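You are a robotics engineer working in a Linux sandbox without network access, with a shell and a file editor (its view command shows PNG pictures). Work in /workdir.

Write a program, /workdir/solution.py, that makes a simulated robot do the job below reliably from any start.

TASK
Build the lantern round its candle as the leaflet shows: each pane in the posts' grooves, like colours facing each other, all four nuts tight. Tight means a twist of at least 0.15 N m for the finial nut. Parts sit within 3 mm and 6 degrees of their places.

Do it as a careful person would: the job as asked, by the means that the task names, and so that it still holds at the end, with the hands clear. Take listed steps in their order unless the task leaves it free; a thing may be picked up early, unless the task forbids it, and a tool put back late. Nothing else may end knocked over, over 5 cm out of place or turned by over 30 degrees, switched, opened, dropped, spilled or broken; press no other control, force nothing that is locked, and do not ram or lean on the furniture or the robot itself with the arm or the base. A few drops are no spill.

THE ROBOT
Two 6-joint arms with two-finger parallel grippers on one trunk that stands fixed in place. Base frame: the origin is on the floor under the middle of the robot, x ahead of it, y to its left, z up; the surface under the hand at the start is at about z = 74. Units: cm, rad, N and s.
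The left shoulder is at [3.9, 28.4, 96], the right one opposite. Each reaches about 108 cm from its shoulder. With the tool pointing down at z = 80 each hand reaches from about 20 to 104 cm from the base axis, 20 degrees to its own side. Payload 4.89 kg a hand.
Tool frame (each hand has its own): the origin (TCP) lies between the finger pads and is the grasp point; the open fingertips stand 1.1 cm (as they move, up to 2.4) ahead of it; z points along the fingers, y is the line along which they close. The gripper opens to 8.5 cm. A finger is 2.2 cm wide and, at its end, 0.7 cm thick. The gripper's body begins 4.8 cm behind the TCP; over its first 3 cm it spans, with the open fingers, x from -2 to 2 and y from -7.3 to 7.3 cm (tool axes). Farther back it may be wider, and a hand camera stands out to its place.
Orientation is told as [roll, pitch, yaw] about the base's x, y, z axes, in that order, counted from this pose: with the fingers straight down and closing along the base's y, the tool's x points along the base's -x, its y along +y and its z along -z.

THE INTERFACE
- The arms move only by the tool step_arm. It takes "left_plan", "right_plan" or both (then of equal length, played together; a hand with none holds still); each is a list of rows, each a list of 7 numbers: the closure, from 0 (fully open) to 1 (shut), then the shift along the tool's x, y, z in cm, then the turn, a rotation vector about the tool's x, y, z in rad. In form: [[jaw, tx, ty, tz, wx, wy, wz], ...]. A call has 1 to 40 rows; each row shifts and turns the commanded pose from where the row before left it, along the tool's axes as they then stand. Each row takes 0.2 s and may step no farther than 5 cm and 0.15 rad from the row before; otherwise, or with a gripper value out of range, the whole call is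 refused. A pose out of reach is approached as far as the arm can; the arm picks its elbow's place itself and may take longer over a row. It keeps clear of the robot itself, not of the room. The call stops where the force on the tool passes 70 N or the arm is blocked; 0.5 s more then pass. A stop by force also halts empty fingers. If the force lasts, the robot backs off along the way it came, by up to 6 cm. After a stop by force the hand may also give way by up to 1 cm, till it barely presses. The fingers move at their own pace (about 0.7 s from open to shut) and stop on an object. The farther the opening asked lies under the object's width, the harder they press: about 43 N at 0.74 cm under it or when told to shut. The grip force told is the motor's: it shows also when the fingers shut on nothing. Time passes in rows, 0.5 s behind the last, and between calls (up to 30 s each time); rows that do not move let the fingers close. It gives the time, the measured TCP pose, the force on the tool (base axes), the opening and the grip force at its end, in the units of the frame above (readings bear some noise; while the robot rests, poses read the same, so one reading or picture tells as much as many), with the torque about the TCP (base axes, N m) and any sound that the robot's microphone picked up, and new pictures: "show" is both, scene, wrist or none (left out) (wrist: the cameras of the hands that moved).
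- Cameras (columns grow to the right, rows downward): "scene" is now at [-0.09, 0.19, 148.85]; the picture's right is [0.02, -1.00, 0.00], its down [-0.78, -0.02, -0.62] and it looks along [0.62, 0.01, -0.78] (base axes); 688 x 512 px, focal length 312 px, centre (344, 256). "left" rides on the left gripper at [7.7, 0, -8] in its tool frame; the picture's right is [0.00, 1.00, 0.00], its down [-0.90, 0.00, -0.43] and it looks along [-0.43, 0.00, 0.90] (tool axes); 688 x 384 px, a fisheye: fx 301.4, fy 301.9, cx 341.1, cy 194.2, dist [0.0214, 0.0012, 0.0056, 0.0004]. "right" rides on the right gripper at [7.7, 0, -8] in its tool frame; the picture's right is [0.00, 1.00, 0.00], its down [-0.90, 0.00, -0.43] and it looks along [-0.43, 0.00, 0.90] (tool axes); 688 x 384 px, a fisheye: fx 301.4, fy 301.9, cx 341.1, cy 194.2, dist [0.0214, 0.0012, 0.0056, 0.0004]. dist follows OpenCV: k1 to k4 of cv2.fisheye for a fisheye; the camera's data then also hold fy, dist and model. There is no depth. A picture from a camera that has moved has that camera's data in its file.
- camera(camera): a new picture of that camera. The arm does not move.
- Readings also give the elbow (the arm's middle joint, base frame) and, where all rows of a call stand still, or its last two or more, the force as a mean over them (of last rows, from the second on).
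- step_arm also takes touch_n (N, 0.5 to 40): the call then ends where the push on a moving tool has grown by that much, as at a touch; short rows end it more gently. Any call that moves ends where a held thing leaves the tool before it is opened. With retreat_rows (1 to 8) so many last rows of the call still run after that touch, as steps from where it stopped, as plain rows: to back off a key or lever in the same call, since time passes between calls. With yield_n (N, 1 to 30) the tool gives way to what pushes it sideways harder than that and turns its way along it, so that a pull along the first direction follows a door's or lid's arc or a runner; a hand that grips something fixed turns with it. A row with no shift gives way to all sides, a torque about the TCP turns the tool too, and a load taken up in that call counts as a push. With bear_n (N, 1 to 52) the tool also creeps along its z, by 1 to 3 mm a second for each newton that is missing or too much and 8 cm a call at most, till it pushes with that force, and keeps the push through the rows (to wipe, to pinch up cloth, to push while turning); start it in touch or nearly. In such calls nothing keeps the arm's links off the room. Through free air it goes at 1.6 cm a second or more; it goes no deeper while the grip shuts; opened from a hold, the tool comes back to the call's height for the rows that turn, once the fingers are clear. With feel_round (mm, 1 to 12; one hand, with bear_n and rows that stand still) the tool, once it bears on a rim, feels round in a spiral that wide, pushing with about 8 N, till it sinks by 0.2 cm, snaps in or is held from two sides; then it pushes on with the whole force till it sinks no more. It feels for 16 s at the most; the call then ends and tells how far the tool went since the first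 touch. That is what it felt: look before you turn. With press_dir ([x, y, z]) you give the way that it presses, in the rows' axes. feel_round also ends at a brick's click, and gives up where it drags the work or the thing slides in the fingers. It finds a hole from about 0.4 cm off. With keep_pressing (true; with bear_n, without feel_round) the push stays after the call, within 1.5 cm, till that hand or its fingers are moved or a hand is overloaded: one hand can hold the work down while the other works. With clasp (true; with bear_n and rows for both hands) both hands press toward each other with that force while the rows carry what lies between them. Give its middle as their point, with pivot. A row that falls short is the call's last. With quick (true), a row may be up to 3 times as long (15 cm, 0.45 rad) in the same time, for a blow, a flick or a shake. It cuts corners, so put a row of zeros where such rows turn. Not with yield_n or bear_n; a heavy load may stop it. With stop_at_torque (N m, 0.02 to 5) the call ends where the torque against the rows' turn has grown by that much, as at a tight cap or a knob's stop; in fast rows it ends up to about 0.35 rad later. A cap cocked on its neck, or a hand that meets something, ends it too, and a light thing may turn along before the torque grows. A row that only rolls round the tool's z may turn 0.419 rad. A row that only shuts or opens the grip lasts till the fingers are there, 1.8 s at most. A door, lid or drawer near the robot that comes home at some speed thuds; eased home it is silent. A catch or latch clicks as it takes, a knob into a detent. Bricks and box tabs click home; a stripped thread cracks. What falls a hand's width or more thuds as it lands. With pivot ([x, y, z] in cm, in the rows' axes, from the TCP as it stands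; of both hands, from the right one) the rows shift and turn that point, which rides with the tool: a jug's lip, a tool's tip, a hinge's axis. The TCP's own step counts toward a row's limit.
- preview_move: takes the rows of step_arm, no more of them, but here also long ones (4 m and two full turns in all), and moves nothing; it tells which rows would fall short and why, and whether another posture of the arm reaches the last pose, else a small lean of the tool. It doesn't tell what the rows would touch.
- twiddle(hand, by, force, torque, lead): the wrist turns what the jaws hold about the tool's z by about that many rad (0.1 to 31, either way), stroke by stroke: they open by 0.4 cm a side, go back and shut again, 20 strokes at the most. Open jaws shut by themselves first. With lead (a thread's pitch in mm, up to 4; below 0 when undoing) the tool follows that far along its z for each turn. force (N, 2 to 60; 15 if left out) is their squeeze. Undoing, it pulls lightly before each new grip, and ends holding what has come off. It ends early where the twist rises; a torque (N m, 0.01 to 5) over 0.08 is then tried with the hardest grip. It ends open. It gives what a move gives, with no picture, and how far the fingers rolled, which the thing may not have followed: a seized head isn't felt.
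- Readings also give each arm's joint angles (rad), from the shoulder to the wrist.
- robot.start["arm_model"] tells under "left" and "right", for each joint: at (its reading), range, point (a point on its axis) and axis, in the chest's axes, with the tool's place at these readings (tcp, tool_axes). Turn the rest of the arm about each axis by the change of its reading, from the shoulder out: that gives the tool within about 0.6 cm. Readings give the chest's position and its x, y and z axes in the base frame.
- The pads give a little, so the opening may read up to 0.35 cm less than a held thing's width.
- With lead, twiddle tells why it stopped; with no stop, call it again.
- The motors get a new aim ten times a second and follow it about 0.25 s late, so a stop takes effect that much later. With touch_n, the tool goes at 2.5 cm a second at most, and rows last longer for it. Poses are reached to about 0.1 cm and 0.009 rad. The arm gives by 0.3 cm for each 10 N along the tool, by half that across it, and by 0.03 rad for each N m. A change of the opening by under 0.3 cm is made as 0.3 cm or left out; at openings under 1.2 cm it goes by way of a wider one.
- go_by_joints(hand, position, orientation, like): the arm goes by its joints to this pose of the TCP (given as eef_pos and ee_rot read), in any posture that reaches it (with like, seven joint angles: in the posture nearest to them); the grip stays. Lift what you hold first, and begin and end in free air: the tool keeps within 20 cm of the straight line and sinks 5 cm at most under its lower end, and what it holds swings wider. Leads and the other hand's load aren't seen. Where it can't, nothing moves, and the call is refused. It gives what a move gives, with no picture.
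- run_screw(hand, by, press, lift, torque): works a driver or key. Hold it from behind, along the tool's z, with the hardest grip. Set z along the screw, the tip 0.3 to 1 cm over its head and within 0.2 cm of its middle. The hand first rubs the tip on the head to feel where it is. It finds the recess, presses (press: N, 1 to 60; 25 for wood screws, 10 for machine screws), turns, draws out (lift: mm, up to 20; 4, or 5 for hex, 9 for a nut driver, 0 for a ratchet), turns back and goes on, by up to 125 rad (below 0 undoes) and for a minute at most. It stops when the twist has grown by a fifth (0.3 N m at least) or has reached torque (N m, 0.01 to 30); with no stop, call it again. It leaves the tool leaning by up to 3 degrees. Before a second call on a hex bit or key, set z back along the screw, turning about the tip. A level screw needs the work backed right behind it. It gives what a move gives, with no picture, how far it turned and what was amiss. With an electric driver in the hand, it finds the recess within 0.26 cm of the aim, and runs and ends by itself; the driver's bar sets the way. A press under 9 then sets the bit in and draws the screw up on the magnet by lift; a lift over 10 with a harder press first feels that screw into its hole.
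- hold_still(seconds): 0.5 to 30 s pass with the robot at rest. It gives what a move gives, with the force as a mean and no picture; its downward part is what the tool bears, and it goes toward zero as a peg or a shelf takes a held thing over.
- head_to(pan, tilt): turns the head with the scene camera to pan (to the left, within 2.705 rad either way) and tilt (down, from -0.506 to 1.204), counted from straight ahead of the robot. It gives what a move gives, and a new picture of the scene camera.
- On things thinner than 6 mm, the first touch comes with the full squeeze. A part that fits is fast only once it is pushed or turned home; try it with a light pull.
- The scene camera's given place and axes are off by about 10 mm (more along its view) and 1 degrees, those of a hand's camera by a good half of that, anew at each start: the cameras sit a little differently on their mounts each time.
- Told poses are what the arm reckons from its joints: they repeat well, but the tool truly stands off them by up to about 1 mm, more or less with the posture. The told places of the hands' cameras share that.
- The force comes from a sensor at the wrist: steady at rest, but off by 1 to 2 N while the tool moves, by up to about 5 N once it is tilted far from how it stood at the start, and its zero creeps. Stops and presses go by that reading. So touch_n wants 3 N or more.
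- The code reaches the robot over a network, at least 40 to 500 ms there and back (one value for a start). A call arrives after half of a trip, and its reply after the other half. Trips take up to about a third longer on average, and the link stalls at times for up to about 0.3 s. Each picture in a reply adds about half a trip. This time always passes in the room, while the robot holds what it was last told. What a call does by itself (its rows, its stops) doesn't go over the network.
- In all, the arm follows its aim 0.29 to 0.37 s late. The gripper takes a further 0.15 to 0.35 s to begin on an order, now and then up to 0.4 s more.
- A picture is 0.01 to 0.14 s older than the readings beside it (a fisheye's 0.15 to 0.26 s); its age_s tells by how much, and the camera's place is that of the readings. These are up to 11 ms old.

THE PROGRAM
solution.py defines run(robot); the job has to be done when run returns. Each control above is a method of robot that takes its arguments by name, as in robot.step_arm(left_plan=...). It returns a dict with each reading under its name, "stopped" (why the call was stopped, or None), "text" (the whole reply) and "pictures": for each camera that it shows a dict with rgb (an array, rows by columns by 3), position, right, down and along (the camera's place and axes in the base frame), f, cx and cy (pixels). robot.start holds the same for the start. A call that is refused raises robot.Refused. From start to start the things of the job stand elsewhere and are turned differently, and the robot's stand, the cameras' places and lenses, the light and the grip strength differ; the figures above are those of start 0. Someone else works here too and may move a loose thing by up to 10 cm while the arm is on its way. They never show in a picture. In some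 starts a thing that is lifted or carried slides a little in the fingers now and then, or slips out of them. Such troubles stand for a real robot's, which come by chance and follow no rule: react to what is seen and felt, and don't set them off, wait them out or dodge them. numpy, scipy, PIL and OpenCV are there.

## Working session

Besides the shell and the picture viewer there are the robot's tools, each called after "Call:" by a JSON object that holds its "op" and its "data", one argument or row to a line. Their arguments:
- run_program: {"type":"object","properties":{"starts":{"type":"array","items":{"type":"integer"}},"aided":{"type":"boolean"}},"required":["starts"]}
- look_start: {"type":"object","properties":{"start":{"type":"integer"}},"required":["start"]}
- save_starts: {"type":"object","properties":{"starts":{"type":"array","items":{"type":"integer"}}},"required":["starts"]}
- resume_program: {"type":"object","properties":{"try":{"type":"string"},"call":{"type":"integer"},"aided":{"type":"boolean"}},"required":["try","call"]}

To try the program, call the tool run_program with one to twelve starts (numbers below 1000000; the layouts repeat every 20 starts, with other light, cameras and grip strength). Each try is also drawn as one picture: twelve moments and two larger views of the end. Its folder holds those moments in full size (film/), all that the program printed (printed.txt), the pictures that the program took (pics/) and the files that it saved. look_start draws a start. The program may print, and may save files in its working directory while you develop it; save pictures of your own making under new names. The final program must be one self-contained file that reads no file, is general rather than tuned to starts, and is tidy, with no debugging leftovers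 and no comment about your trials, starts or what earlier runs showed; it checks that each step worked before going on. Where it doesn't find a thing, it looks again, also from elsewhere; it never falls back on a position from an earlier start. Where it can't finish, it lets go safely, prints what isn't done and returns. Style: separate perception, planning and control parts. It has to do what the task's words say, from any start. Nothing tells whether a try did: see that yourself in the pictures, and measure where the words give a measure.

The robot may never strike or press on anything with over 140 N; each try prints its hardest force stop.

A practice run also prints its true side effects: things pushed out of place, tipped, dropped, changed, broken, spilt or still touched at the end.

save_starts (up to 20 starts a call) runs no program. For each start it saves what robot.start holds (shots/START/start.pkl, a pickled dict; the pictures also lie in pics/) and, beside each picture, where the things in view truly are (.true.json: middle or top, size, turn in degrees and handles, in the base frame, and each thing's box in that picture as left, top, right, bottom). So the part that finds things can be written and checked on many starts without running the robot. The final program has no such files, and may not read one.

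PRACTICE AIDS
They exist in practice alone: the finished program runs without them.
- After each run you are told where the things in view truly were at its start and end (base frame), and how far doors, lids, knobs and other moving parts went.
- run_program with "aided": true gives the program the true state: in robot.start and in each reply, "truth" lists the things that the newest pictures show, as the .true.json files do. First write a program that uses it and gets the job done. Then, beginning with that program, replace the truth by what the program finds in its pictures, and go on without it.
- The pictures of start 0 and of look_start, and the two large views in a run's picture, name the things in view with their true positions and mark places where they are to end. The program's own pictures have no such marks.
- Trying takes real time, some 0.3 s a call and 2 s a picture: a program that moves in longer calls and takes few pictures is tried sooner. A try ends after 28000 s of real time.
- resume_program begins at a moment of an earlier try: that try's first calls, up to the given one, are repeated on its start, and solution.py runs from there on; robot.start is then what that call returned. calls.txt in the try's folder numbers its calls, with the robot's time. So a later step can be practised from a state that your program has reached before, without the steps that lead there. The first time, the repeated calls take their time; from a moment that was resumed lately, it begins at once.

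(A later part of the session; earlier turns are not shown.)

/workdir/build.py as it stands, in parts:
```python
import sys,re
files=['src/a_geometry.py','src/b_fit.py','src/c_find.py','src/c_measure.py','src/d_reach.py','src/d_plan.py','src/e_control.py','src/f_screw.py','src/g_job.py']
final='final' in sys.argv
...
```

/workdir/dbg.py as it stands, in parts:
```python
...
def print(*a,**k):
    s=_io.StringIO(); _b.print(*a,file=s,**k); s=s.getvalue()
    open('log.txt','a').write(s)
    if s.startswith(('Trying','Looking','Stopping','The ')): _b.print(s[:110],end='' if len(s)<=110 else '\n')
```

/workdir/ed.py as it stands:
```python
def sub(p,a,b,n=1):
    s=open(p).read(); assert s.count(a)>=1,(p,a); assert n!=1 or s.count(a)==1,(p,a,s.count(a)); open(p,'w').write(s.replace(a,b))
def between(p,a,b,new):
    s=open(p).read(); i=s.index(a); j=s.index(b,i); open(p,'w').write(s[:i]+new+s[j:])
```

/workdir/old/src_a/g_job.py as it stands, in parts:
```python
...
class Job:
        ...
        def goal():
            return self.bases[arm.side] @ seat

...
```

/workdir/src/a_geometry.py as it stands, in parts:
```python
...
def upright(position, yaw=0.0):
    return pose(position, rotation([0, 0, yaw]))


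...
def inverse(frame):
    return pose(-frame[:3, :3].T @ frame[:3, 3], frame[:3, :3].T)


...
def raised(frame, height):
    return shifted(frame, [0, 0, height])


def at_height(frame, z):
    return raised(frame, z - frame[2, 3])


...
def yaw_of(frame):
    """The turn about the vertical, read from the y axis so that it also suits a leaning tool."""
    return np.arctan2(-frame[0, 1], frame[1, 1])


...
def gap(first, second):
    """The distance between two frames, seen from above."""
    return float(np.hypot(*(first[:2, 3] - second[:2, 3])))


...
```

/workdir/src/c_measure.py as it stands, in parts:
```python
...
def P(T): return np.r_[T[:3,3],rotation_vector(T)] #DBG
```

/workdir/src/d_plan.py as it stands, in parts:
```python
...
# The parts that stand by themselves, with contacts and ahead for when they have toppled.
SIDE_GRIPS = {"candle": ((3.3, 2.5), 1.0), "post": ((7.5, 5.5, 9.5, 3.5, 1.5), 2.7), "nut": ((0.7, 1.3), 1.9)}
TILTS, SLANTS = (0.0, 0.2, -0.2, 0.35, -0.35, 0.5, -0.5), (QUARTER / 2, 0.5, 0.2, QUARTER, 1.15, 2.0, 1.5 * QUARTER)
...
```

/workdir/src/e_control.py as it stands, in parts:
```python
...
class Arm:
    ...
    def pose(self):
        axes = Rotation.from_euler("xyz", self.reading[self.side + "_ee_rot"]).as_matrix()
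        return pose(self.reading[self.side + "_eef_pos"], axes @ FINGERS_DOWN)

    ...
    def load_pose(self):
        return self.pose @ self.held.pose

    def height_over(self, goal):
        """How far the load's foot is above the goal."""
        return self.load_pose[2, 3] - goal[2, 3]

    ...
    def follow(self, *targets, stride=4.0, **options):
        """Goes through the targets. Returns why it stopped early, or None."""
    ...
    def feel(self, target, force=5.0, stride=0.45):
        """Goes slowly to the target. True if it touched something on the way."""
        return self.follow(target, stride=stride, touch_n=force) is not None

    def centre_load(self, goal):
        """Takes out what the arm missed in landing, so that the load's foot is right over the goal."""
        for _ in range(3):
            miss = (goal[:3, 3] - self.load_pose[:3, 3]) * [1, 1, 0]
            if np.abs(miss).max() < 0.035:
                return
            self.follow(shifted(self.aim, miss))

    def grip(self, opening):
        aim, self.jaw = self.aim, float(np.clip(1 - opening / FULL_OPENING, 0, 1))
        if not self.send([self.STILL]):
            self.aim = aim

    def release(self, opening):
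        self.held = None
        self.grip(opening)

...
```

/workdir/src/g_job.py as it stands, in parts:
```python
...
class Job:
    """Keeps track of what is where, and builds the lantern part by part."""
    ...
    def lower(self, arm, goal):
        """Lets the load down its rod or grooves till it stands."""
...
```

```bash
cd /workdir && cat ed.py dbg.py build.py && cp -r src old/src_e && python3 - <<'E'
from ed import *
sub('src/d_plan.py','"nut": ((0.7, 1.3), 1.9)','"nut": ((0.7, 1.3), 2.0)')
E
grep -h "turns" runs/02[56]*/log.txt
```

```text
def sub(p,a,b,n=1):
    s=open(p).read(); assert s.count(a)>=1,(p,a); assert n!=1 or s.count(a)==1,(p,a,s.count(a)); open(p,'w').write(s.replace(a,b))
def between(p,a,b,new):
    s=open(p).read(); i=s.index(a); j=s.index(b,i); open(p,'w').write(s[:i]+new+s[j:])
import pickle as _pk, inspect as _in
np.set_printoptions(precision=3,suppress=True,linewidth=170)
_look=Arm.look; _N=[0]
def _look2(self):
    v=_look(self)
    d=dict(v.__dict__); d['rgb']=v.rgb.astype(np.uint8); d['side']=self.side; d['by']=[f.function for f in _in.stack()[1:5]]; d['t']=self.reading['time_s']; d['held']=self.held and (self.held.kind,self.held.pose.copy(),self.held.colour)
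    _pk.dump(d,open('view%03d.pkl'%_N[0],'wb'))
    if 'survey_views' not in d['by'] and 'get_bearings' not in d['by']: print('   [view %d t=%.0f %s]'%(_N[0],d['t'],d['by'][d['by'][0]=='view_from']),end='')
    _N[0]+=1
    return v
Arm.look=_look2
import builtins as _b, io as _io
def print(*a,**k):
    s=_io.StringIO(); _b.print(*a,file=s,**k); s=s.getvalue()
    open('log.txt','a').write(s)
    if s.startswith(('Trying','Looking','Stopping','The ')): _b.print(s[:110],end='' if len(s)<=110 else '\n')
import sys,re
files=['src/a_geometry.py','src/b_fit.py','src/c_find.py','src/c_measure.py','src/d_reach.py','src/d_plan.py','src/e_control.py','src/f_screw.py','src/g_job.py']
final='final' in sys.argv
if not final: files+=['dbg.py']+sys.argv[1:]
out=[]
for f in files:
    s=open(f).read()
    s=re.sub(r'^from [a-z]_\w+ import \*\n','',s,flags=re.M)
    if final: s=re.sub(r'^.*#DBG\n?','',s,flags=re.M)
    out.append(s.strip('\n'))
open('/workdir/solution.py','w').write('\n\n\n'.join(out)+'\n')
      turns [-0.951 -2.99  -0.284  0.731]
      turns [-0.415  0.557 -0.957  0.889]
      turns [ 0.27  -1.145  0.113 -0.03 ]
      turns [ 0.094  0.909  0.383 -1.032]
      turns [-1.485  0.412 -1.58  -0.816]
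      turns [-1.176 -0.573 -0.043 -0.316]
      turns [ 0.133 -0.239  1.148 -0.427]
      turns [-0.127  2.565 -0.203 -0.588]
      turns [-1.528 -0.111 -0.141 -1.142]
      turns [0.403 0.375 1.373 0.804]
      turns [-0.003  0.749  0.045 -0.427]
```

```bash
cd /workdir && python3 - <<'E'
from ed import *
between('src/e_control.py','    def centre_load','    def grip(self','''    def centre_load(self, goal):
        """Takes out what the arm missed in landing, so that the load's foot is right over the goal."""
        for _ in range(3):
            foot = upright(self.load_pose[:3, 3], yaw_of(self.load_pose))
            wanted = upright([*goal[:2, 3], foot[2, 3]], yaw_of(goal))
            if gap(foot, wanted) < 0.035 and abs(yaw_of(inverse(foot) @ wanted)) < 0.005:
                return
            self.follow(wanted @ inverse(foot) @ self.aim)

''')
E
cat > t_entry.py <<'E'
# practice hook: maps the window in which a pane enters
_enter=Job.enter; _k=[0]
def _enter2(self,arm,goal):
    if arm.held.kind!='pane' or goal[2,3]<self.table+1.0: return _enter(self,arm,goal)
    _k[0]+=1
    if _k[0] in (1,3):
        top,start=arm.aim[2,3],arm.height_over(goal)
        def dip(x,y,d):
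            arm.centre_load(goal@upright([x,y,0],d/4.3))
            at=P(inverse(goal)@arm.load_pose); R=goal[:3,:3].T
            f0,m0=arm.force,np.array(arm.reading[arm.side+'_moment'])
            t=arm.feel(raised(arm.aim,-1.0),4,0.15); h=arm.height_over(goal)
            f1,m1=arm.force,np.array(arm.reading[arm.side+'_moment'])
            s=''
            if t:
                arm.follow(raised(arm.aim,-0.15)); f2,m2=arm.force,np.array(arm.reading[arm.side+'_moment'])
                r=(arm.load_pose[:3,3]-arm.pose[:3,3])/100
                s=f"| pressed h {arm.height_over(goal):.2f} F {R@(f2-f0)} M {R@(m2-m0)} Mfoot {R@(m2-m0-np.cross(r,f2-f0))}"
            print(f"DIP {x:5.2f} {y:5.2f} {d:5.2f} at {at[0]:5.2f} {at[1]:5.2f} {at[5]*4.3:5.2f} {'CAUGHT' if t else 'in    '} h {h:.2f} F {R@(f1-f0)} M {R@(m1-m0)}",s)
            arm.follow(at_height(arm.aim,top)); return not t
        ys=[0,.05,-.05,.1,-.1,.15,-.15,.2,-.2,.27,-.27]; ok=[y for y in ys if dip(0,y,0)]
        y=np.mean(ok) if ok else 0
        ds=[.05,-.05,.1,-.1,.15,-.15,.22,-.22]; ok=[0]*bool(ok)+[d for d in ds if dip(0,y,d)]
        d=np.mean(ok) if ok else 0
        for x in (0,.1,-.1,.2,-.2,.3,-.3): dip(x,y,d)
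        self.jostled=True
    _enter(self,arm,goal)
    if _k[0]==3:
        self.lower(arm,goal); arm.release(2.2); raise SystemExit
Job.enter=_enter2
_run=run
def run(robot):
    try: _run(robot)
    except SystemExit: pass
E
python3 build.py t_entry.py && python3 -c "import solution"
```

```text
(no output)
```

Call:
{"op": "run_program", "data": {
  "starts": [3,14,25]
}}

```text
start 3: the program ran to its end; ended at 1084 s after 529 calls; force stops 0; side effects: none; picture: runs/027_start3/film.png
truly, at the start (base frame, cm): lantern candle middle [56.4, -2.1, 76.9], turned 109.0 degrees; grooved post middle [72.4, 22.3, 80.9], turned -61.0 degrees; grooved post middle [75.6, 16.5, 80.9], turned -61.0 degrees; grooved post middle [78.1, 25.5, 80.9], turned -61.0 degrees; grooved post middle [81.4, 19.8, 80.9], turned -61.0 degrees; amber pane middle [83.6, -14.8, 80.2], turned 4.0 degrees; violet pane middle [84.4, -26.7, 80.2], turned 4.0 degrees; amber pane middle [83.9, -18.7, 80.2], turned 4.0 degrees; violet pane middle [84.1, -22.7, 80.2], turned 4.0 degrees; lantern roof middle [54.0, 12.1, 76.1], turned 97.0 degrees; finial nut middle [63.3, -11.4, 75.1], turned 150.0 degrees; finial nut middle [71.0, -15.7, 75.1], turned 100.0 degrees; finial nut middle [66.0, -24.1, 75.1], turned 55.0 degrees; finial nut middle [56.9, -23.5, 75.1], turned -170.0 degrees; pane rack middle [84.0, -20.7, 75.7], turned -86.0 degrees; peg board middle [76.9, 21.0, 75.5], turned -61.0 degrees
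truly, at the end (base frame, cm): lantern candle middle [76.0, -2.4, 78.1], turned 108.0 degrees; grooved post middle [81.2, -7.7, 80.7], turned 90.0 degrees; grooved post middle [70.9, -7.7, 80.7], turned 0.0 degrees; grooved post middle [70.7, 2.7, 80.7], turned -90.0 degrees; grooved post middle [81.2, 2.8, 80.7], turned 180.0 degrees; amber pane middle [70.8, -2.6, 80.6], turned 91.0 degrees; violet pane middle [76.0, 2.7, 80.6], turned 1.0 degrees; amber pane middle [81.3, -2.5, 80.6], turned 90.0 degrees; violet pane middle [84.1, -22.7, 80.2], turned 4.0 degrees; lantern roof middle [54.0, 12.1, 76.1], turned 97.0 degrees; finial nut middle [63.3, -11.4, 75.1], turned 150.0 degrees; finial nut middle [71.0, -15.7, 75.1], turned 100.0 degrees; finial nut middle [66.0, -24.1, 75.1], turned 55.0 degrees; finial nut middle [56.9, -23.5, 75.1], turned -170.0 degrees; lantern base middle [76.0, -2.5, 80.7], turned -90.0 degrees; peg board middle [76.9, 21.0, 75.5], turned -61.0 degrees

start 14: the program ran to its end; ended at 991 s after 552 calls; force stops 0; side effects: none; picture: runs/027_start14/film.png
truly, at the start (base frame, cm): lantern candle middle [47.6, -39.6, 76.9], turned 84.0 degrees; grooved post middle [73.2, 20.3, 80.9], turned -118.0 degrees; grooved post middle [70.1, 14.5, 80.9], turned -118.0 degrees; grooved post middle [79.0, 17.2, 80.9], turned -118.0 degrees; grooved post middle [75.9, 11.4, 80.9], turned -118.0 degrees; amber pane middle [67.6, -24.1, 80.2], turned -15.0 degrees; violet pane middle [64.5, -35.6, 80.2], turned -15.0 degrees; amber pane middle [66.6, -27.9, 80.2], turned -15.0 degrees; violet pane middle [65.5, -31.8, 80.2], turned -15.0 degrees; lantern roof middle [53.2, 23.4, 76.1], turned -157.0 degrees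; finial nut middle [52.0, -12.6, 75.1], turned -14.0 degrees; finial nut middle [72.4, -13.7, 75.1], turned -118.0 degrees; finial nut middle [60.4, 10.8, 75.1], turned -155.0 degrees; finial nut middle [47.8, -5.3, 75.1], turned 57.0 degrees; pane rack middle [66.1, -29.8, 75.7], turned -105.0 degrees; lantern base middle [66.0, -2.5, 80.7], turned -90.0 degrees
truly, at the end (base frame, cm): lantern candle middle [65.9, -2.5, 78.1], turned 84.0 degrees; grooved post middle [60.7, -7.7, 80.7], turned 0.0 degrees; grooved post middle [71.2, -7.8, 80.7], turned 90.0 degrees; grooved post middle [71.2, 2.6, 80.7], turned 179.0 degrees; grooved post middle [60.7, 2.7, 80.7], turned -90.0 degrees; amber pane middle [71.1, -2.7, 80.6], turned -90.0 degrees; violet pane middle [64.5, -35.7, 80.2], turned -15.0 degrees; amber pane middle [60.8, -2.6, 80.6], turned -90.0 degrees; violet pane middle [65.9, 2.7, 80.6], turned 0.0 degrees; lantern roof middle [53.2, 23.4, 76.1], turned -157.0 degrees; finial nut middle [52.0, -12.6, 75.1], turned -14.0 degrees; finial nut middle [53.0, -24.6, 75.1], turned -118.0 degrees; finial nut middle [60.4, 10.8, 75.1], turned -155.0 degrees; finial nut middle [47.8, -5.3, 75.1], turned 57.0 degrees; lantern base middle [66.0, -2.5, 80.7], turned -90.0 degrees; peg board middle [74.5, 15.8, 75.5], turned -118.0 degrees

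start 25: the program ran to its end; ended at 974 s after 532 calls; force stops 0; side effects: none; picture: runs/027_start25/film.png
truly, at the start (base frame, cm): lantern candle middle [60.3, -8.4, 76.9], turned 133.0 degrees; grooved post middle [81.6, 25.6, 80.9], turned -77.0 degrees; grooved post middle [83.0, 19.2, 80.9], turned -77.0 degrees; grooved post middle [88.0, 27.1, 80.9], turned -77.0 degrees; grooved post middle [89.5, 20.7, 80.9], turned -77.0 degrees; amber pane middle [77.5, -18.8, 80.2], turned 29.0 degrees; violet pane middle [83.2, -29.3, 80.2], turned 29.0 degrees; amber pane middle [79.4, -22.3, 80.2], turned 29.0 degrees; violet pane middle [81.3, -25.8, 80.2], turned 29.0 degrees; lantern roof middle [57.1, 20.1, 76.1], turned 68.0 degrees; finial nut middle [71.8, 14.3, 75.1], turned 36.0 degrees; finial nut middle [51.6, -5.4, 75.1], turned -148.0 degrees; finial nut middle [89.0, -4.6, 75.1], turned 45.0 degrees; finial nut middle [66.6, -34.6, 75.1], turned -114.0 degrees; pane rack middle [80.3, -24.0, 75.7], turned -61.0 degrees; lantern base middle [76.0, -2.5, 80.7], turned -90.0 degrees
truly, at the end (base frame, cm): lantern candle middle [75.9, -2.5, 78.1], turned 133.0 degrees; grooved post middle [81.1, -7.8, 80.7], turned 90.0 degrees; grooved post middle [70.7, -7.8, 80.7], turned 0.0 degrees; grooved post middle [70.8, 2.7, 80.7], turned -90.0 degrees; grooved post middle [81.2, 2.7, 80.7], turned -180.0 degrees; amber pane middle [70.8, -2.6, 80.6], turned 89.0 degrees; violet pane middle [75.9, 2.7, 80.6], turned 0.0 degrees; amber pane middle [81.2, -2.4, 80.6], turned 90.0 degrees; violet pane middle [81.3, -25.8, 80.2], turned 29.0 degrees; lantern roof middle [57.1, 20.1, 76.1], turned 68.0 degrees; finial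 nut middle [71.8, 14.3, 75.1], turned 36.0 degrees; finial nut middle [51.6, -5.4, 75.1], turned -148.0 degrees; finial nut middle [89.0, -4.6, 75.1], turned 45.0 degrees; finial nut middle [66.6, -34.6, 75.1], turned -114.0 degrees; lantern base middle [76.0, -2.5, 80.7], turned -90.0 degrees; peg board middle [85.5, 23.2, 75.5], turned -77.0 degrees
```

```bash
cd /workdir && for s in 3 14 25; do echo == $s; grep -E "DIP|caught" runs/027_start$s/log.txt | sed -e 's/ \+/ /g' -e 's/F \[[^]]*\] M \[[^]]*\] |/|/' -e 's/\(in h [0-9.]*\) F \(\[[^]]*\]\).*/\1 \2/' -e 's/ M \[[^]]*\] Mfoot/ Mf/' -e 's/DIP //' -e 's/pressed //' -e 's/\(\.[0-9][0-9]\)[0-9]/\1/g' -e 's/ at [-0-9. ]* \(CAUGHT\|in\)/ \1/'; done
```

```text
== 3
0.00 0.00 0.00 CAUGHT h 11.01 | h 11.01 F [0.73 0.03 3.1 ] Mf [-0.00 0.23 -0. ]
0.00 0.05 0.00 in h 10.32 [-0.25 0.02 0.67 ]
0.00 -0.05 0.00 CAUGHT h 11.02 | h 11.01 F [ 1.30 -0.41 4.08 ] Mf [ 0.07 0.37 -0.00]
0.00 0.10 0.00 CAUGHT h 11.02 | h 11.01 F [-1.20 0.59 3.56 ] Mf [-0.14 -0.31 0.03]
0.00 -0.10 0.00 CAUGHT h 11.01 | h 11.01 F [0.43 0.93 2.7 ] Mf [-0.20 0.04 0.01 ]
0.00 0.15 0.00 CAUGHT h 11.03 | h 11.02 F [-0.16 0.62 2.75 ] Mf [-0.18 -0.12 0.01 ]
0.00 -0.15 0.00 CAUGHT h 11.02 | h 11.02 F [-0.74 -0.29 2.73 ] Mf [ 0.05 -0.21 0.01 ]
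0.00 0.20 0.00 CAUGHT h 11.03 | h 11.02 F [-0.52 0.23 3.08 ] Mf [-0.03 -0.11 -0.01 ]
0.00 -0.20 0.00 CAUGHT h 11.02 | h 11.01 F [ 0.01 -0.24 3.23 ] Mf [ 0.06 0.11 -0. ]
0.00 0.27 0.00 CAUGHT h 11.03 | h 11.03 F [-0.29 0.07 3.52 ] Mf [ 0.00 -0.04 0.01 ]
0.00 -0.27 0.00 CAUGHT h 11.01 | h 11.01 F [ 0.20 -0.34 3.05 ] Mf [ 0.08 -0.00 -0. ]
0.00 0.05 0.05 CAUGHT h 11.01 | h 11.01 F [-0.00 0.53 3.77 ] Mf [-0.14 0.03 0. ]
0.00 0.05 -0.05 in h 10.29 [0.74 0.43 0.94 ]
0.00 0.05 0.10 CAUGHT h 11.01 | h 11.01 F [ 0.20 -0.32 3.56 ] Mf [ 0.14 0.01 -0. ]
0.00 0.05 -0.10 in h 10.33 [ 0.14 0.23 -0.63 ]
0.00 0.05 0.15 CAUGHT h 11.03 | h 11.03 F [-0.53 0.06 3.58 ] Mf [-0.03 -0.08 0.01 ]
0.00 0.05 -0.15 CAUGHT h 11.04 | h 11.03 F [-0.39 0.30 3.75 ] Mf [-0.09 -0.10 0. ]
0.00 0.05 0.22 CAUGHT h 11.03 | h 11.03 F [0.35 0.15 3.44 ] Mf [-0.05 0.09 -0. ]
0.00 0.05 -0.22 CAUGHT h 11.02 | h 11.02 F [-0.51 0.17 3.54 ] Mf [-0.02 -0.13 0.01 ]
0.00 0.05 -0.05 in h 10.29 [0.29 0.18 0.24 ]
0.10 0.05 -0.05 in h 10.35 [-0.68 0.13 1.23 ]
-0.10 0.05 -0.05 in h 10.39 [-0.71 0.00 0.53 ]
0.20 0.05 -0.05 CAUGHT h 11.00 | h 11.00 F [-0.14 -0.19 2.93 ] Mf [ 0.00 -0.12 0.01 ]
-0.20 0.05 -0.05 in h 10.33 [-0.23 0.14 0.07 ]
0.30 0.05 -0.05 CAUGHT h 10.88 | h 10.90 F [-2.09 0.98 3.08 ] Mf [-0.23 -0.06 0.01]
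-0.30 0.05 -0.05 CAUGHT h 11.02 | h 11.01 F [0.77 0.41 2.97 ] Mf [-0.17 0.23 -0.01 ]
0.00 0.00 0.00 in h 10.37 [ 0.26 -0.26 -0.08 ]
0.00 0.05 0.00 in h 10.38 [-0.22 -0.12 0.99 ]
0.00 -0.05 0.00 in h 10.40 [-0.18 -0.33 0.44 ]
0.00 0.10 0.00 CAUGHT h 11.01 | h 11.00 F [-0.14 0.34 2.81 ] Mf [-0.11 -0.03 0.01 ]
0.00 -0.10 0.00 CAUGHT h 11.02 | h 11.01 F [ 0.59 -0.45 3.15 ] Mf [0.11 0.19 0. ]
0.00 0.15 0.00 CAUGHT h 11.04 | h 11.03 F [ 0.28 -0.07 2.81 ] Mf [0.07 0.03 0.02 ]
0.00 -0.15 0.00 CAUGHT h 11.00 | h 10.99 F [-0.38 0.23 3.04 ] Mf [-0.03 -0.06 0.01 ]
0.00 0.20 0.00 CAUGHT h 11.02 | h 11.01 F [0.00 0.12 3.64 ] Mf [ 0.01 -0.00 -0. ]
0.00 -0.20 0.00 CAUGHT h 11.01 | h 11.01 F [0.11 0.74 3.05 ] Mf [-0.23 0.04 -0.01]
0.00 0.27 0.00 CAUGHT h 11.01 | h 11.01 F [0.12 0.17 2.88 ] Mf [0.01 0.03 0.01 ]
0.00 -0.27 0.00 CAUGHT h 11.01 | h 11.00 F [-0.70 -0.88 3.22 ] Mf [ 0.24 -0.18 0.01]
0.00 0.00 0.05 CAUGHT h 11.02 | h 11.01 F [-0.01 0.18 3.58 ] Mf [-0.07 0.04 0.01 ]
0.00 0.00 -0.05 in h 10.29 [-0.03 0.09 0.01 ]
0.00 0.00 0.10 CAUGHT h 11.02 | h 10.98 F [ 1.63 -0.08 2.96 ] Mf [0. 0.41 0.02 ]
0.00 0.00 -0.10 CAUGHT h 11.01 | h 11.01 F [ 0.44 -0.12 2.87 ] Mf [ 0.01 0.16 -0.02 ]
0.00 0.00 0.15 CAUGHT h 11.01 | h 11.00 F [-0.14 -0.53 3.24 ] Mf [0.09 0.00 0.01]
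0.00 0.00 -0.15 CAUGHT h 11.00 | h 11.00 F [-0.06 0.37 3.25 ] Mf [-0.05 0.03 0.02 ]
0.00 0.00 0.22 CAUGHT h 11.02 | h 11.01 F [-0.40 0.08 3.13 ] Mf [ 0.04 -0.08 0.01 ]
0.00 0.00 -0.22 CAUGHT h 11.00 | h 11.00 F [ 0.18 -0.05 3.46 ] Mf [ 0.07 0.08 -0.01 ]
0.00 0.00 -0.03 CAUGHT h 11.00 | h 11.00 F [0.33 0.36 2.91 ] Mf [-0.10 0.07 0.01 ]
0.10 0.00 -0.03 in h 10.31 [0.16 0.36 0.73 ]
-0.10 0.00 -0.03 in h 10.35 [0.04 0.16 0.17 ]
0.20 0.00 -0.03 in h 10.38 [ 0.17 -0.27 0.09 ]
-0.20 0.00 -0.03 in h 10.35 [ 1.27 -0.50 0.48 ]
0.30 0.00 -0.03 CAUGHT h 10.86 | h 10.87 F [-2.21 -0.67 3.49 ] Mf [ 0.22 -0.05 0.01]
-0.30 0.00 -0.03 CAUGHT h 10.98 | h 10.97 F [1.34 0.64 3.31 ] Mf [-0.10 0.27 -0.00]
== 14
0.00 0.00 0.00 in h 10.31 [-0.29 0.40 0.1 ]
0.00 0.05 0.00 in h 10.36 [-0.08 -0.5 1.15 ]
0.00 -0.05 0.00 in h 10.34 [-0.4 -0.04 0.58 ]
0.00 0.10 0.00 in h 10.36 [-0.13 0.14 0.07]
0.00 -0.10 0.00 CAUGHT h 10.97 | h 10.96 F [ 0.37 -0.02 3.11 ] Mf [-0.03 0.01 0.01 ]
0.00 0.15 0.00 in h 10.29 [0.19 0.18 0.48 ]
0.00 -0.15 0.00 CAUGHT h 10.97 | h 10.97 F [ 0.27 -0.39 3.37 ] Mf [0.05 0.11 0.01 ]
0.00 0.20 0.00 CAUGHT h 10.95 | h 10.97 F [0.74 0.11 3.07 ] Mf [ 0.00 0.21 -0. ]
0.00 -0.20 0.00 CAUGHT h 10.95 | h 10.95 F [-0.01 0.18 3.52 ] Mf [-0.06 0.01 0.01 ]
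0.00 0.27 0.00 CAUGHT h 10.95 | h 10.95 F [-0.03 0.31 3.13 ] Mf [-0.09 -0.05 0.01 ]
0.00 -0.27 0.00 CAUGHT h 10.97 | h 10.97 F [0.09 0.3 2.77 ] Mf [-0.05 0.02 -0. ]
0.00 0.05 0.05 in h 10.32 [-0.09 -0.08 -0.47]
0.00 0.05 -0.05 in h 10.30 [-0.34 0.29 0.04 ]
0.00 0.05 0.10 CAUGHT h 10.95 | h 10.94 F [ 0.35 -0.10 3.17 ] Mf [-0.00 0.13 0.02 ]
0.00 0.05 -0.10 CAUGHT h 10.97 | h 10.97 F [0.18 0.30 3.26 ] Mf [-0.08 -0.03 -0. ]
0.00 0.05 0.15 CAUGHT h 10.95 | h 10.94 F [-0.33 0.47 3.25 ] Mf [-0.09 -0.05 0.01 ]
0.00 0.05 -0.15 CAUGHT h 10.96 | h 10.96 F [0.13 0.1 3.54] Mf [-0.01 0.13 0.01 ]
0.00 0.05 0.22 CAUGHT h 10.97 | h 10.97 F [-0.25 0.09 2.98 ] Mf [-0.04 -0.09 0.01 ]
0.00 0.05 -0.22 CAUGHT h 10.97 | h 10.97 F [-0.43 -0.45 3.46 ] Mf [ 0.11 -0.11 0.02]
0.00 0.05 0.00 in h 10.26 [-0.05 0.19 0.71 ]
0.10 0.05 0.00 in h 10.34 [ 0.21 -0.27 0.33 ]
-0.10 0.05 0.00 in h 10.35 [-0.29 -0.14 0.25 ]
0.20 0.05 0.00 in h 10.35 [-2.42 -0.73 0.64 ]
-0.20 0.05 0.00 in h 10.40 [-0.01 0.24 0.04 ]
0.30 0.05 0.00 CAUGHT h 10.74 | h 10.79 F [-2.15 -0.16 3.42 ] Mf [ 0.08 -0.08 0.02]
-0.30 0.05 0.00 CAUGHT h 10.92 | h 10.91 F [-0.00 -0.34 2.73 ] Mf [0.05 0.02 0.01 ]
 caught at 0.0 0.0 10.94128748581989 [ 0.2 -0.2 0.8]
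 caught at -0.12 0.0 10.95992691373742 [ 0.4 -0.4 0.9]
0.00 0.00 0.00 in h 10.30 [-0.07 0.05 0.18]
0.00 0.05 0.00 in h 10.26 [ 0.62 0.22 -0.02 ]
0.00 -0.05 0.00 in h 10.32 [-0.32 -0.41 0.48 ]
0.00 0.10 0.00 CAUGHT h 10.96 | h 10.95 F [-0.28 -0.13 3.58 ] Mf [ 0.06 -0.07 0.02 ]
0.00 -0.10 0.00 CAUGHT h 10.95 | h 10.94 F [-0.42 -0.13 3.66 ] Mf [ 0.02 -0.11 0.01 ]
0.00 0.15 0.00 CAUGHT h 10.97 | h 10.96 F [ 0.41 -0.16 2.98 ] Mf [ 0.00 0.06 -0. ]
0.00 -0.15 0.00 CAUGHT h 10.94 | h 10.94 F [-0.48 0.22 3.26 ] Mf [-0.06 -0.15 -0.01 ]
0.00 0.20 0.00 CAUGHT h 10.96 | h 10.95 F [-0.1 -0.01 3.52] Mf [-0.03 -0.06 0. ]
0.00 -0.20 0.00 CAUGHT h 10.95 | h 10.95 F [0.47 0.23 2.87 ] Mf [ 0.00 0.05 -0. ]
0.00 0.27 0.00 CAUGHT h 10.96 | h 10.96 F [0.00 0.24 3.46 ] Mf [-0.07 0.02 0.01 ]
0.00 -0.27 0.00 CAUGHT h 10.94 | h 10.94 F [-0.47 -0.05 2.87 ] Mf [-0.00 -0.09 0. ]
0.00 0.00 0.05 CAUGHT h 10.91 | h 10.93 F [0.14 0.11 2.89 ] Mf [ 0. -0.17 0.01 ]
0.00 0.00 -0.05 in h 10.37 [0.47 0.33 0.39 ]
0.00 0.00 0.10 CAUGHT h 10.95 | h 10.95 F [-0.15 -0.03 3.66 ] Mf [ 0.00 -0.00 0. ]
0.00 0.00 -0.10 in h 10.24 [-0.39 -0.15 0.65 ]
0.00 0.00 0.15 CAUGHT h 10.96 | h 10.96 F [-0.61 0.67 3.11 ] Mf [-0.13 -0.10 0.01]
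0.00 0.00 -0.15 CAUGHT h 10.94 | h 10.94 F [-0.37 -0.10 3.26 ] Mf [ 0.01 -0.10 -0.01 ]
0.00 0.00 0.22 CAUGHT h 10.96 | h 10.96 F [-0.10 -0.18 3.36 ] Mf [0.02 0.02 0.01 ]
0.00 0.00 -0.22 CAUGHT h 10.95 | h 10.95 F [-0.33 -0.08 3.14 ] Mf [ 0.01 -0.04 -0. ]
0.00 0.00 -0.05 in h 10.35 [0.34 0.32 0.03 ]
0.10 0.00 -0.05 in h 10.35 [-0.02 0.08 0.4 ]
-0.10 0.00 -0.05 in h 10.36 [-0.08 0.07 0.88]
0.20 0.00 -0.05 in h 10.37 [-0.29 -0.05 0.48 ]
-0.20 0.00 -0.05 in h 10.39 [2.47 0.2 0.85 ]
0.30 0.00 -0.05 in h 10.45 [-0.22 0.08 0.41 ]
-0.30 0.00 -0.05 CAUGHT h 10.90 | h 10.88 F [ 0.26 -0.62 1.66 ] Mf [0.14 0.01 0.00]
== 25
0.00 0.00 0.00 in h 10.44 [-0.41 0.12 0.2 ]
0.00 0.05 0.00 in h 10.47 [-0.22 -0.03 -0.51 ]
0.00 -0.05 0.00 in h 10.49 [-0.3 -0.01 -0.27 ]
0.00 0.10 0.00 CAUGHT h 10.99 | h 10.98 F [0.63 0.18 3.68 ] Mf [-0.07 0.20 0.03 ]
0.00 -0.10 0.00 CAUGHT h 11.02 | h 11.01 F [-0.16 -0.29 3.55 ] Mf [ 0.04 0.03 -0.01 ]
0.00 0.15 0.00 CAUGHT h 10.99 | h 10.99 F [ 0.25 -0.34 3.6 ] Mf [0.08 0.11 0. ]
0.00 -0.15 0.00 CAUGHT h 10.99 | h 10.99 F [ 0.42 -0.04 3.5 ] Mf [0.05 0.14 0.01 ]
0.00 0.20 0.00 CAUGHT h 10.98 | h 10.97 F [ 0.4 -0.07 3.36 ] Mf [0.00 0.14 0.01 ]
0.00 -0.20 0.00 CAUGHT h 11.00 | h 10.99 F [0.43 0.41 3.38 ] Mf [-0.13 0.15 -0.01 ]
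0.00 0.27 0.00 CAUGHT h 11.01 | h 11.01 F [-0.34 0.05 4.09 ] Mf [-0.00 -0.04 0.02 ]
0.00 -0.27 0.00 CAUGHT h 11.00 | h 11.00 F [ 0.35 -0.58 2.91 ] Mf [0.09 0.09 0.02 ]
0.00 0.00 0.05 CAUGHT h 11.00 | h 10.99 F [-0.12 0.03 3.21] Mf [ 0.01 -0.1 0.02 ]
0.00 0.00 -0.05 CAUGHT h 10.99 | h 10.98 F [-0.36 -0.69 3.02 ] Mf [ 0.16 -0.09 -0.01 ]
0.00 0.00 0.10 CAUGHT h 11.00 | h 10.99 F [ 0.56 -0.08 3.14 ] Mf [0.00 0.17 0.01 ]
0.00 0.00 -0.10 CAUGHT h 10.98 | h 10.97 F [0.00 1.18 3.01 ] Mf [-0.20 0.07 -0.01 ]
0.00 0.00 0.15 CAUGHT h 10.99 | h 10.99 F [0.67 0.27 2.42 ] Mf [ 0.02 0.14 -0.02 ]
0.00 0.00 -0.15 CAUGHT h 11.01 | h 11.00 F [ 0.41 -0.22 3.6 ] Mf [-0.02 0.13 -0.02 ]
0.00 0.00 0.22 CAUGHT h 10.99 | h 10.98 F [1.05 0.23 3.24 ] Mf [-0.09 0.34 0.01 ]
0.00 0.00 -0.22 CAUGHT h 10.98 | h 10.97 F [0.08 0.3 3.05 ] Mf [-0.11 0.12 -0. ]
0.00 0.00 0.00 in h 10.28 [0.40 0.36 1.17 ]
0.10 0.00 0.00 in h 10.34 [ 0.26 -0.39 0.37 ]
-0.10 0.00 0.00 CAUGHT h 10.98 | h 10.88 F [0.19 0.26 0.5 ] Mf [-0.07 0.05 -0.02 ]
0.20 0.00 0.00 CAUGHT h 10.83 | h 10.82 F [ 0.65 -0.42 3.13 ] Mf [0.12 0.19 0.01 ]
-0.20 0.00 0.00 CAUGHT h 10.86 | h 10.84 F [ 1.59 -0.98 3.51 ] Mf [ 0.23 -0.08 0.01]
0.30 0.00 0.00 CAUGHT h 10.82 | h 10.83 F [-2.38 0.04 3.81 ] Mf [ 0.00 -0.12 -0.00]
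-0.30 0.00 0.00 CAUGHT h 10.99 | h 10.99 F [-0.12 0.08 3.06] Mf [0.02 0.07 0.02 ]
 caught at 0.0 0.0 10.98302611029951 [ 0.6 0. -0.7]
0.00 0.00 0.00 CAUGHT h 10.98 | h 10.98 F [-0.76 -0.03 3.34] Mf [ 0.00 -0.19 0. ]
0.00 0.05 0.00 CAUGHT h 10.98 | h 10.97 F [-0.15 -0.19 2.05] Mf [ 0.06 -0.07 0.04 ]
0.00 -0.05 0.00 CAUGHT h 10.98 | h 10.97 F [-0.25 0.95 3.2 ] Mf [-0.24 -0.12 -0.02]
0.00 0.10 0.00 in h 10.25 [0.22 0.26 0.05]
0.00 -0.10 0.00 CAUGHT h 11.00 | h 10.99 F [ 0.32 -0.37 2.65] Mf [0.05 0.11 0.01 ]
0.00 0.15 0.00 in h 10.35 [-0.03 -0.17 0.33]
0.00 -0.15 0.00 CAUGHT h 11.01 | h 11.00 F [ 0.47 -0.12 3.72] Mf [ 0.02 0.16 -0. ]
0.00 0.20 0.00 CAUGHT h 11.01 | h 11.01 F [0.22 0.35 3.19] Mf [-0.07 0.08 -0.01 ]
0.00 -0.20 0.00 CAUGHT h 11.01 | h 11.01 F [0.72 0.7 3.2 ] Mf [-0.20 0.16 0.02 ]
0.00 0.27 0.00 CAUGHT h 11.00 | h 11.00 F [ 0.71 -0.13 3.33] Mf [ 0.01 0.18 -0.04 ]
0.00 -0.27 0.00 CAUGHT h 11.01 | h 10.98 F [-0.32 0.16 3.05] Mf [ 0.03 -0.06 0.01 ]
0.00 0.12 0.05 in h 10.34 [-0.43 -0.03 -0.07]
0.00 0.12 -0.05 CAUGHT h 10.99 | h 10.98 F [ 0.43 -0.18 2.71] Mf [ 0.06 0.15 -0. ]
0.00 0.12 0.10 CAUGHT h 11.02 | h 11.01 F [-0.72 0.49 3.14] Mf [-0.18 -0.25 0.01 ]
0.00 0.12 -0.10 CAUGHT h 11.01 | h 11.00 F [0.45 0.42 2.88] Mf [-0.07 0.13 0.01 ]
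0.00 0.12 0.15 CAUGHT h 10.99 | h 10.98 F [ 0.37 -0.1 2.58] Mf [0. 0.06 0. ]
0.00 0.12 -0.15 CAUGHT h 10.99 | h 10.99 F [ 0.16 -0.22 2.88] Mf [ 0.03 -0.03 0.05 ]
0.00 0.12 0.22 CAUGHT h 10.98 | h 10.98 F [ 0.1 -0.58 2.94] Mf [0.15 0.03 0. ]
0.00 0.12 -0.22 CAUGHT h 11.00 | h 11.00 F [ 0.35 -0.03 3.75] Mf [ 0.02 0.07 -0.02 ]
0.00 0.12 0.03 in h 10.34 [0.12 0.11 0.3 ]
0.10 0.12 0.03 in h 10.34 [ 0.21 -0.36 0.23]
-0.10 0.12 0.03 in h 10.38 [-0.46 0.09 0.66]
0.20 0.12 0.03 in h 10.38 [-0.01 -0.46 0.25]
-0.20 0.12 0.03 in h 10.34 [ 1.22 -0.08 -0.56 ]
0.30 0.12 0.03 in h 10.40 [0.44 0.01 0.06]
-0.30 0.12 0.03 CAUGHT h 10.98 | h 10.98 F [0.88 0.06 3.23 ] Mf [0.00 0.18 0.01 ]
```

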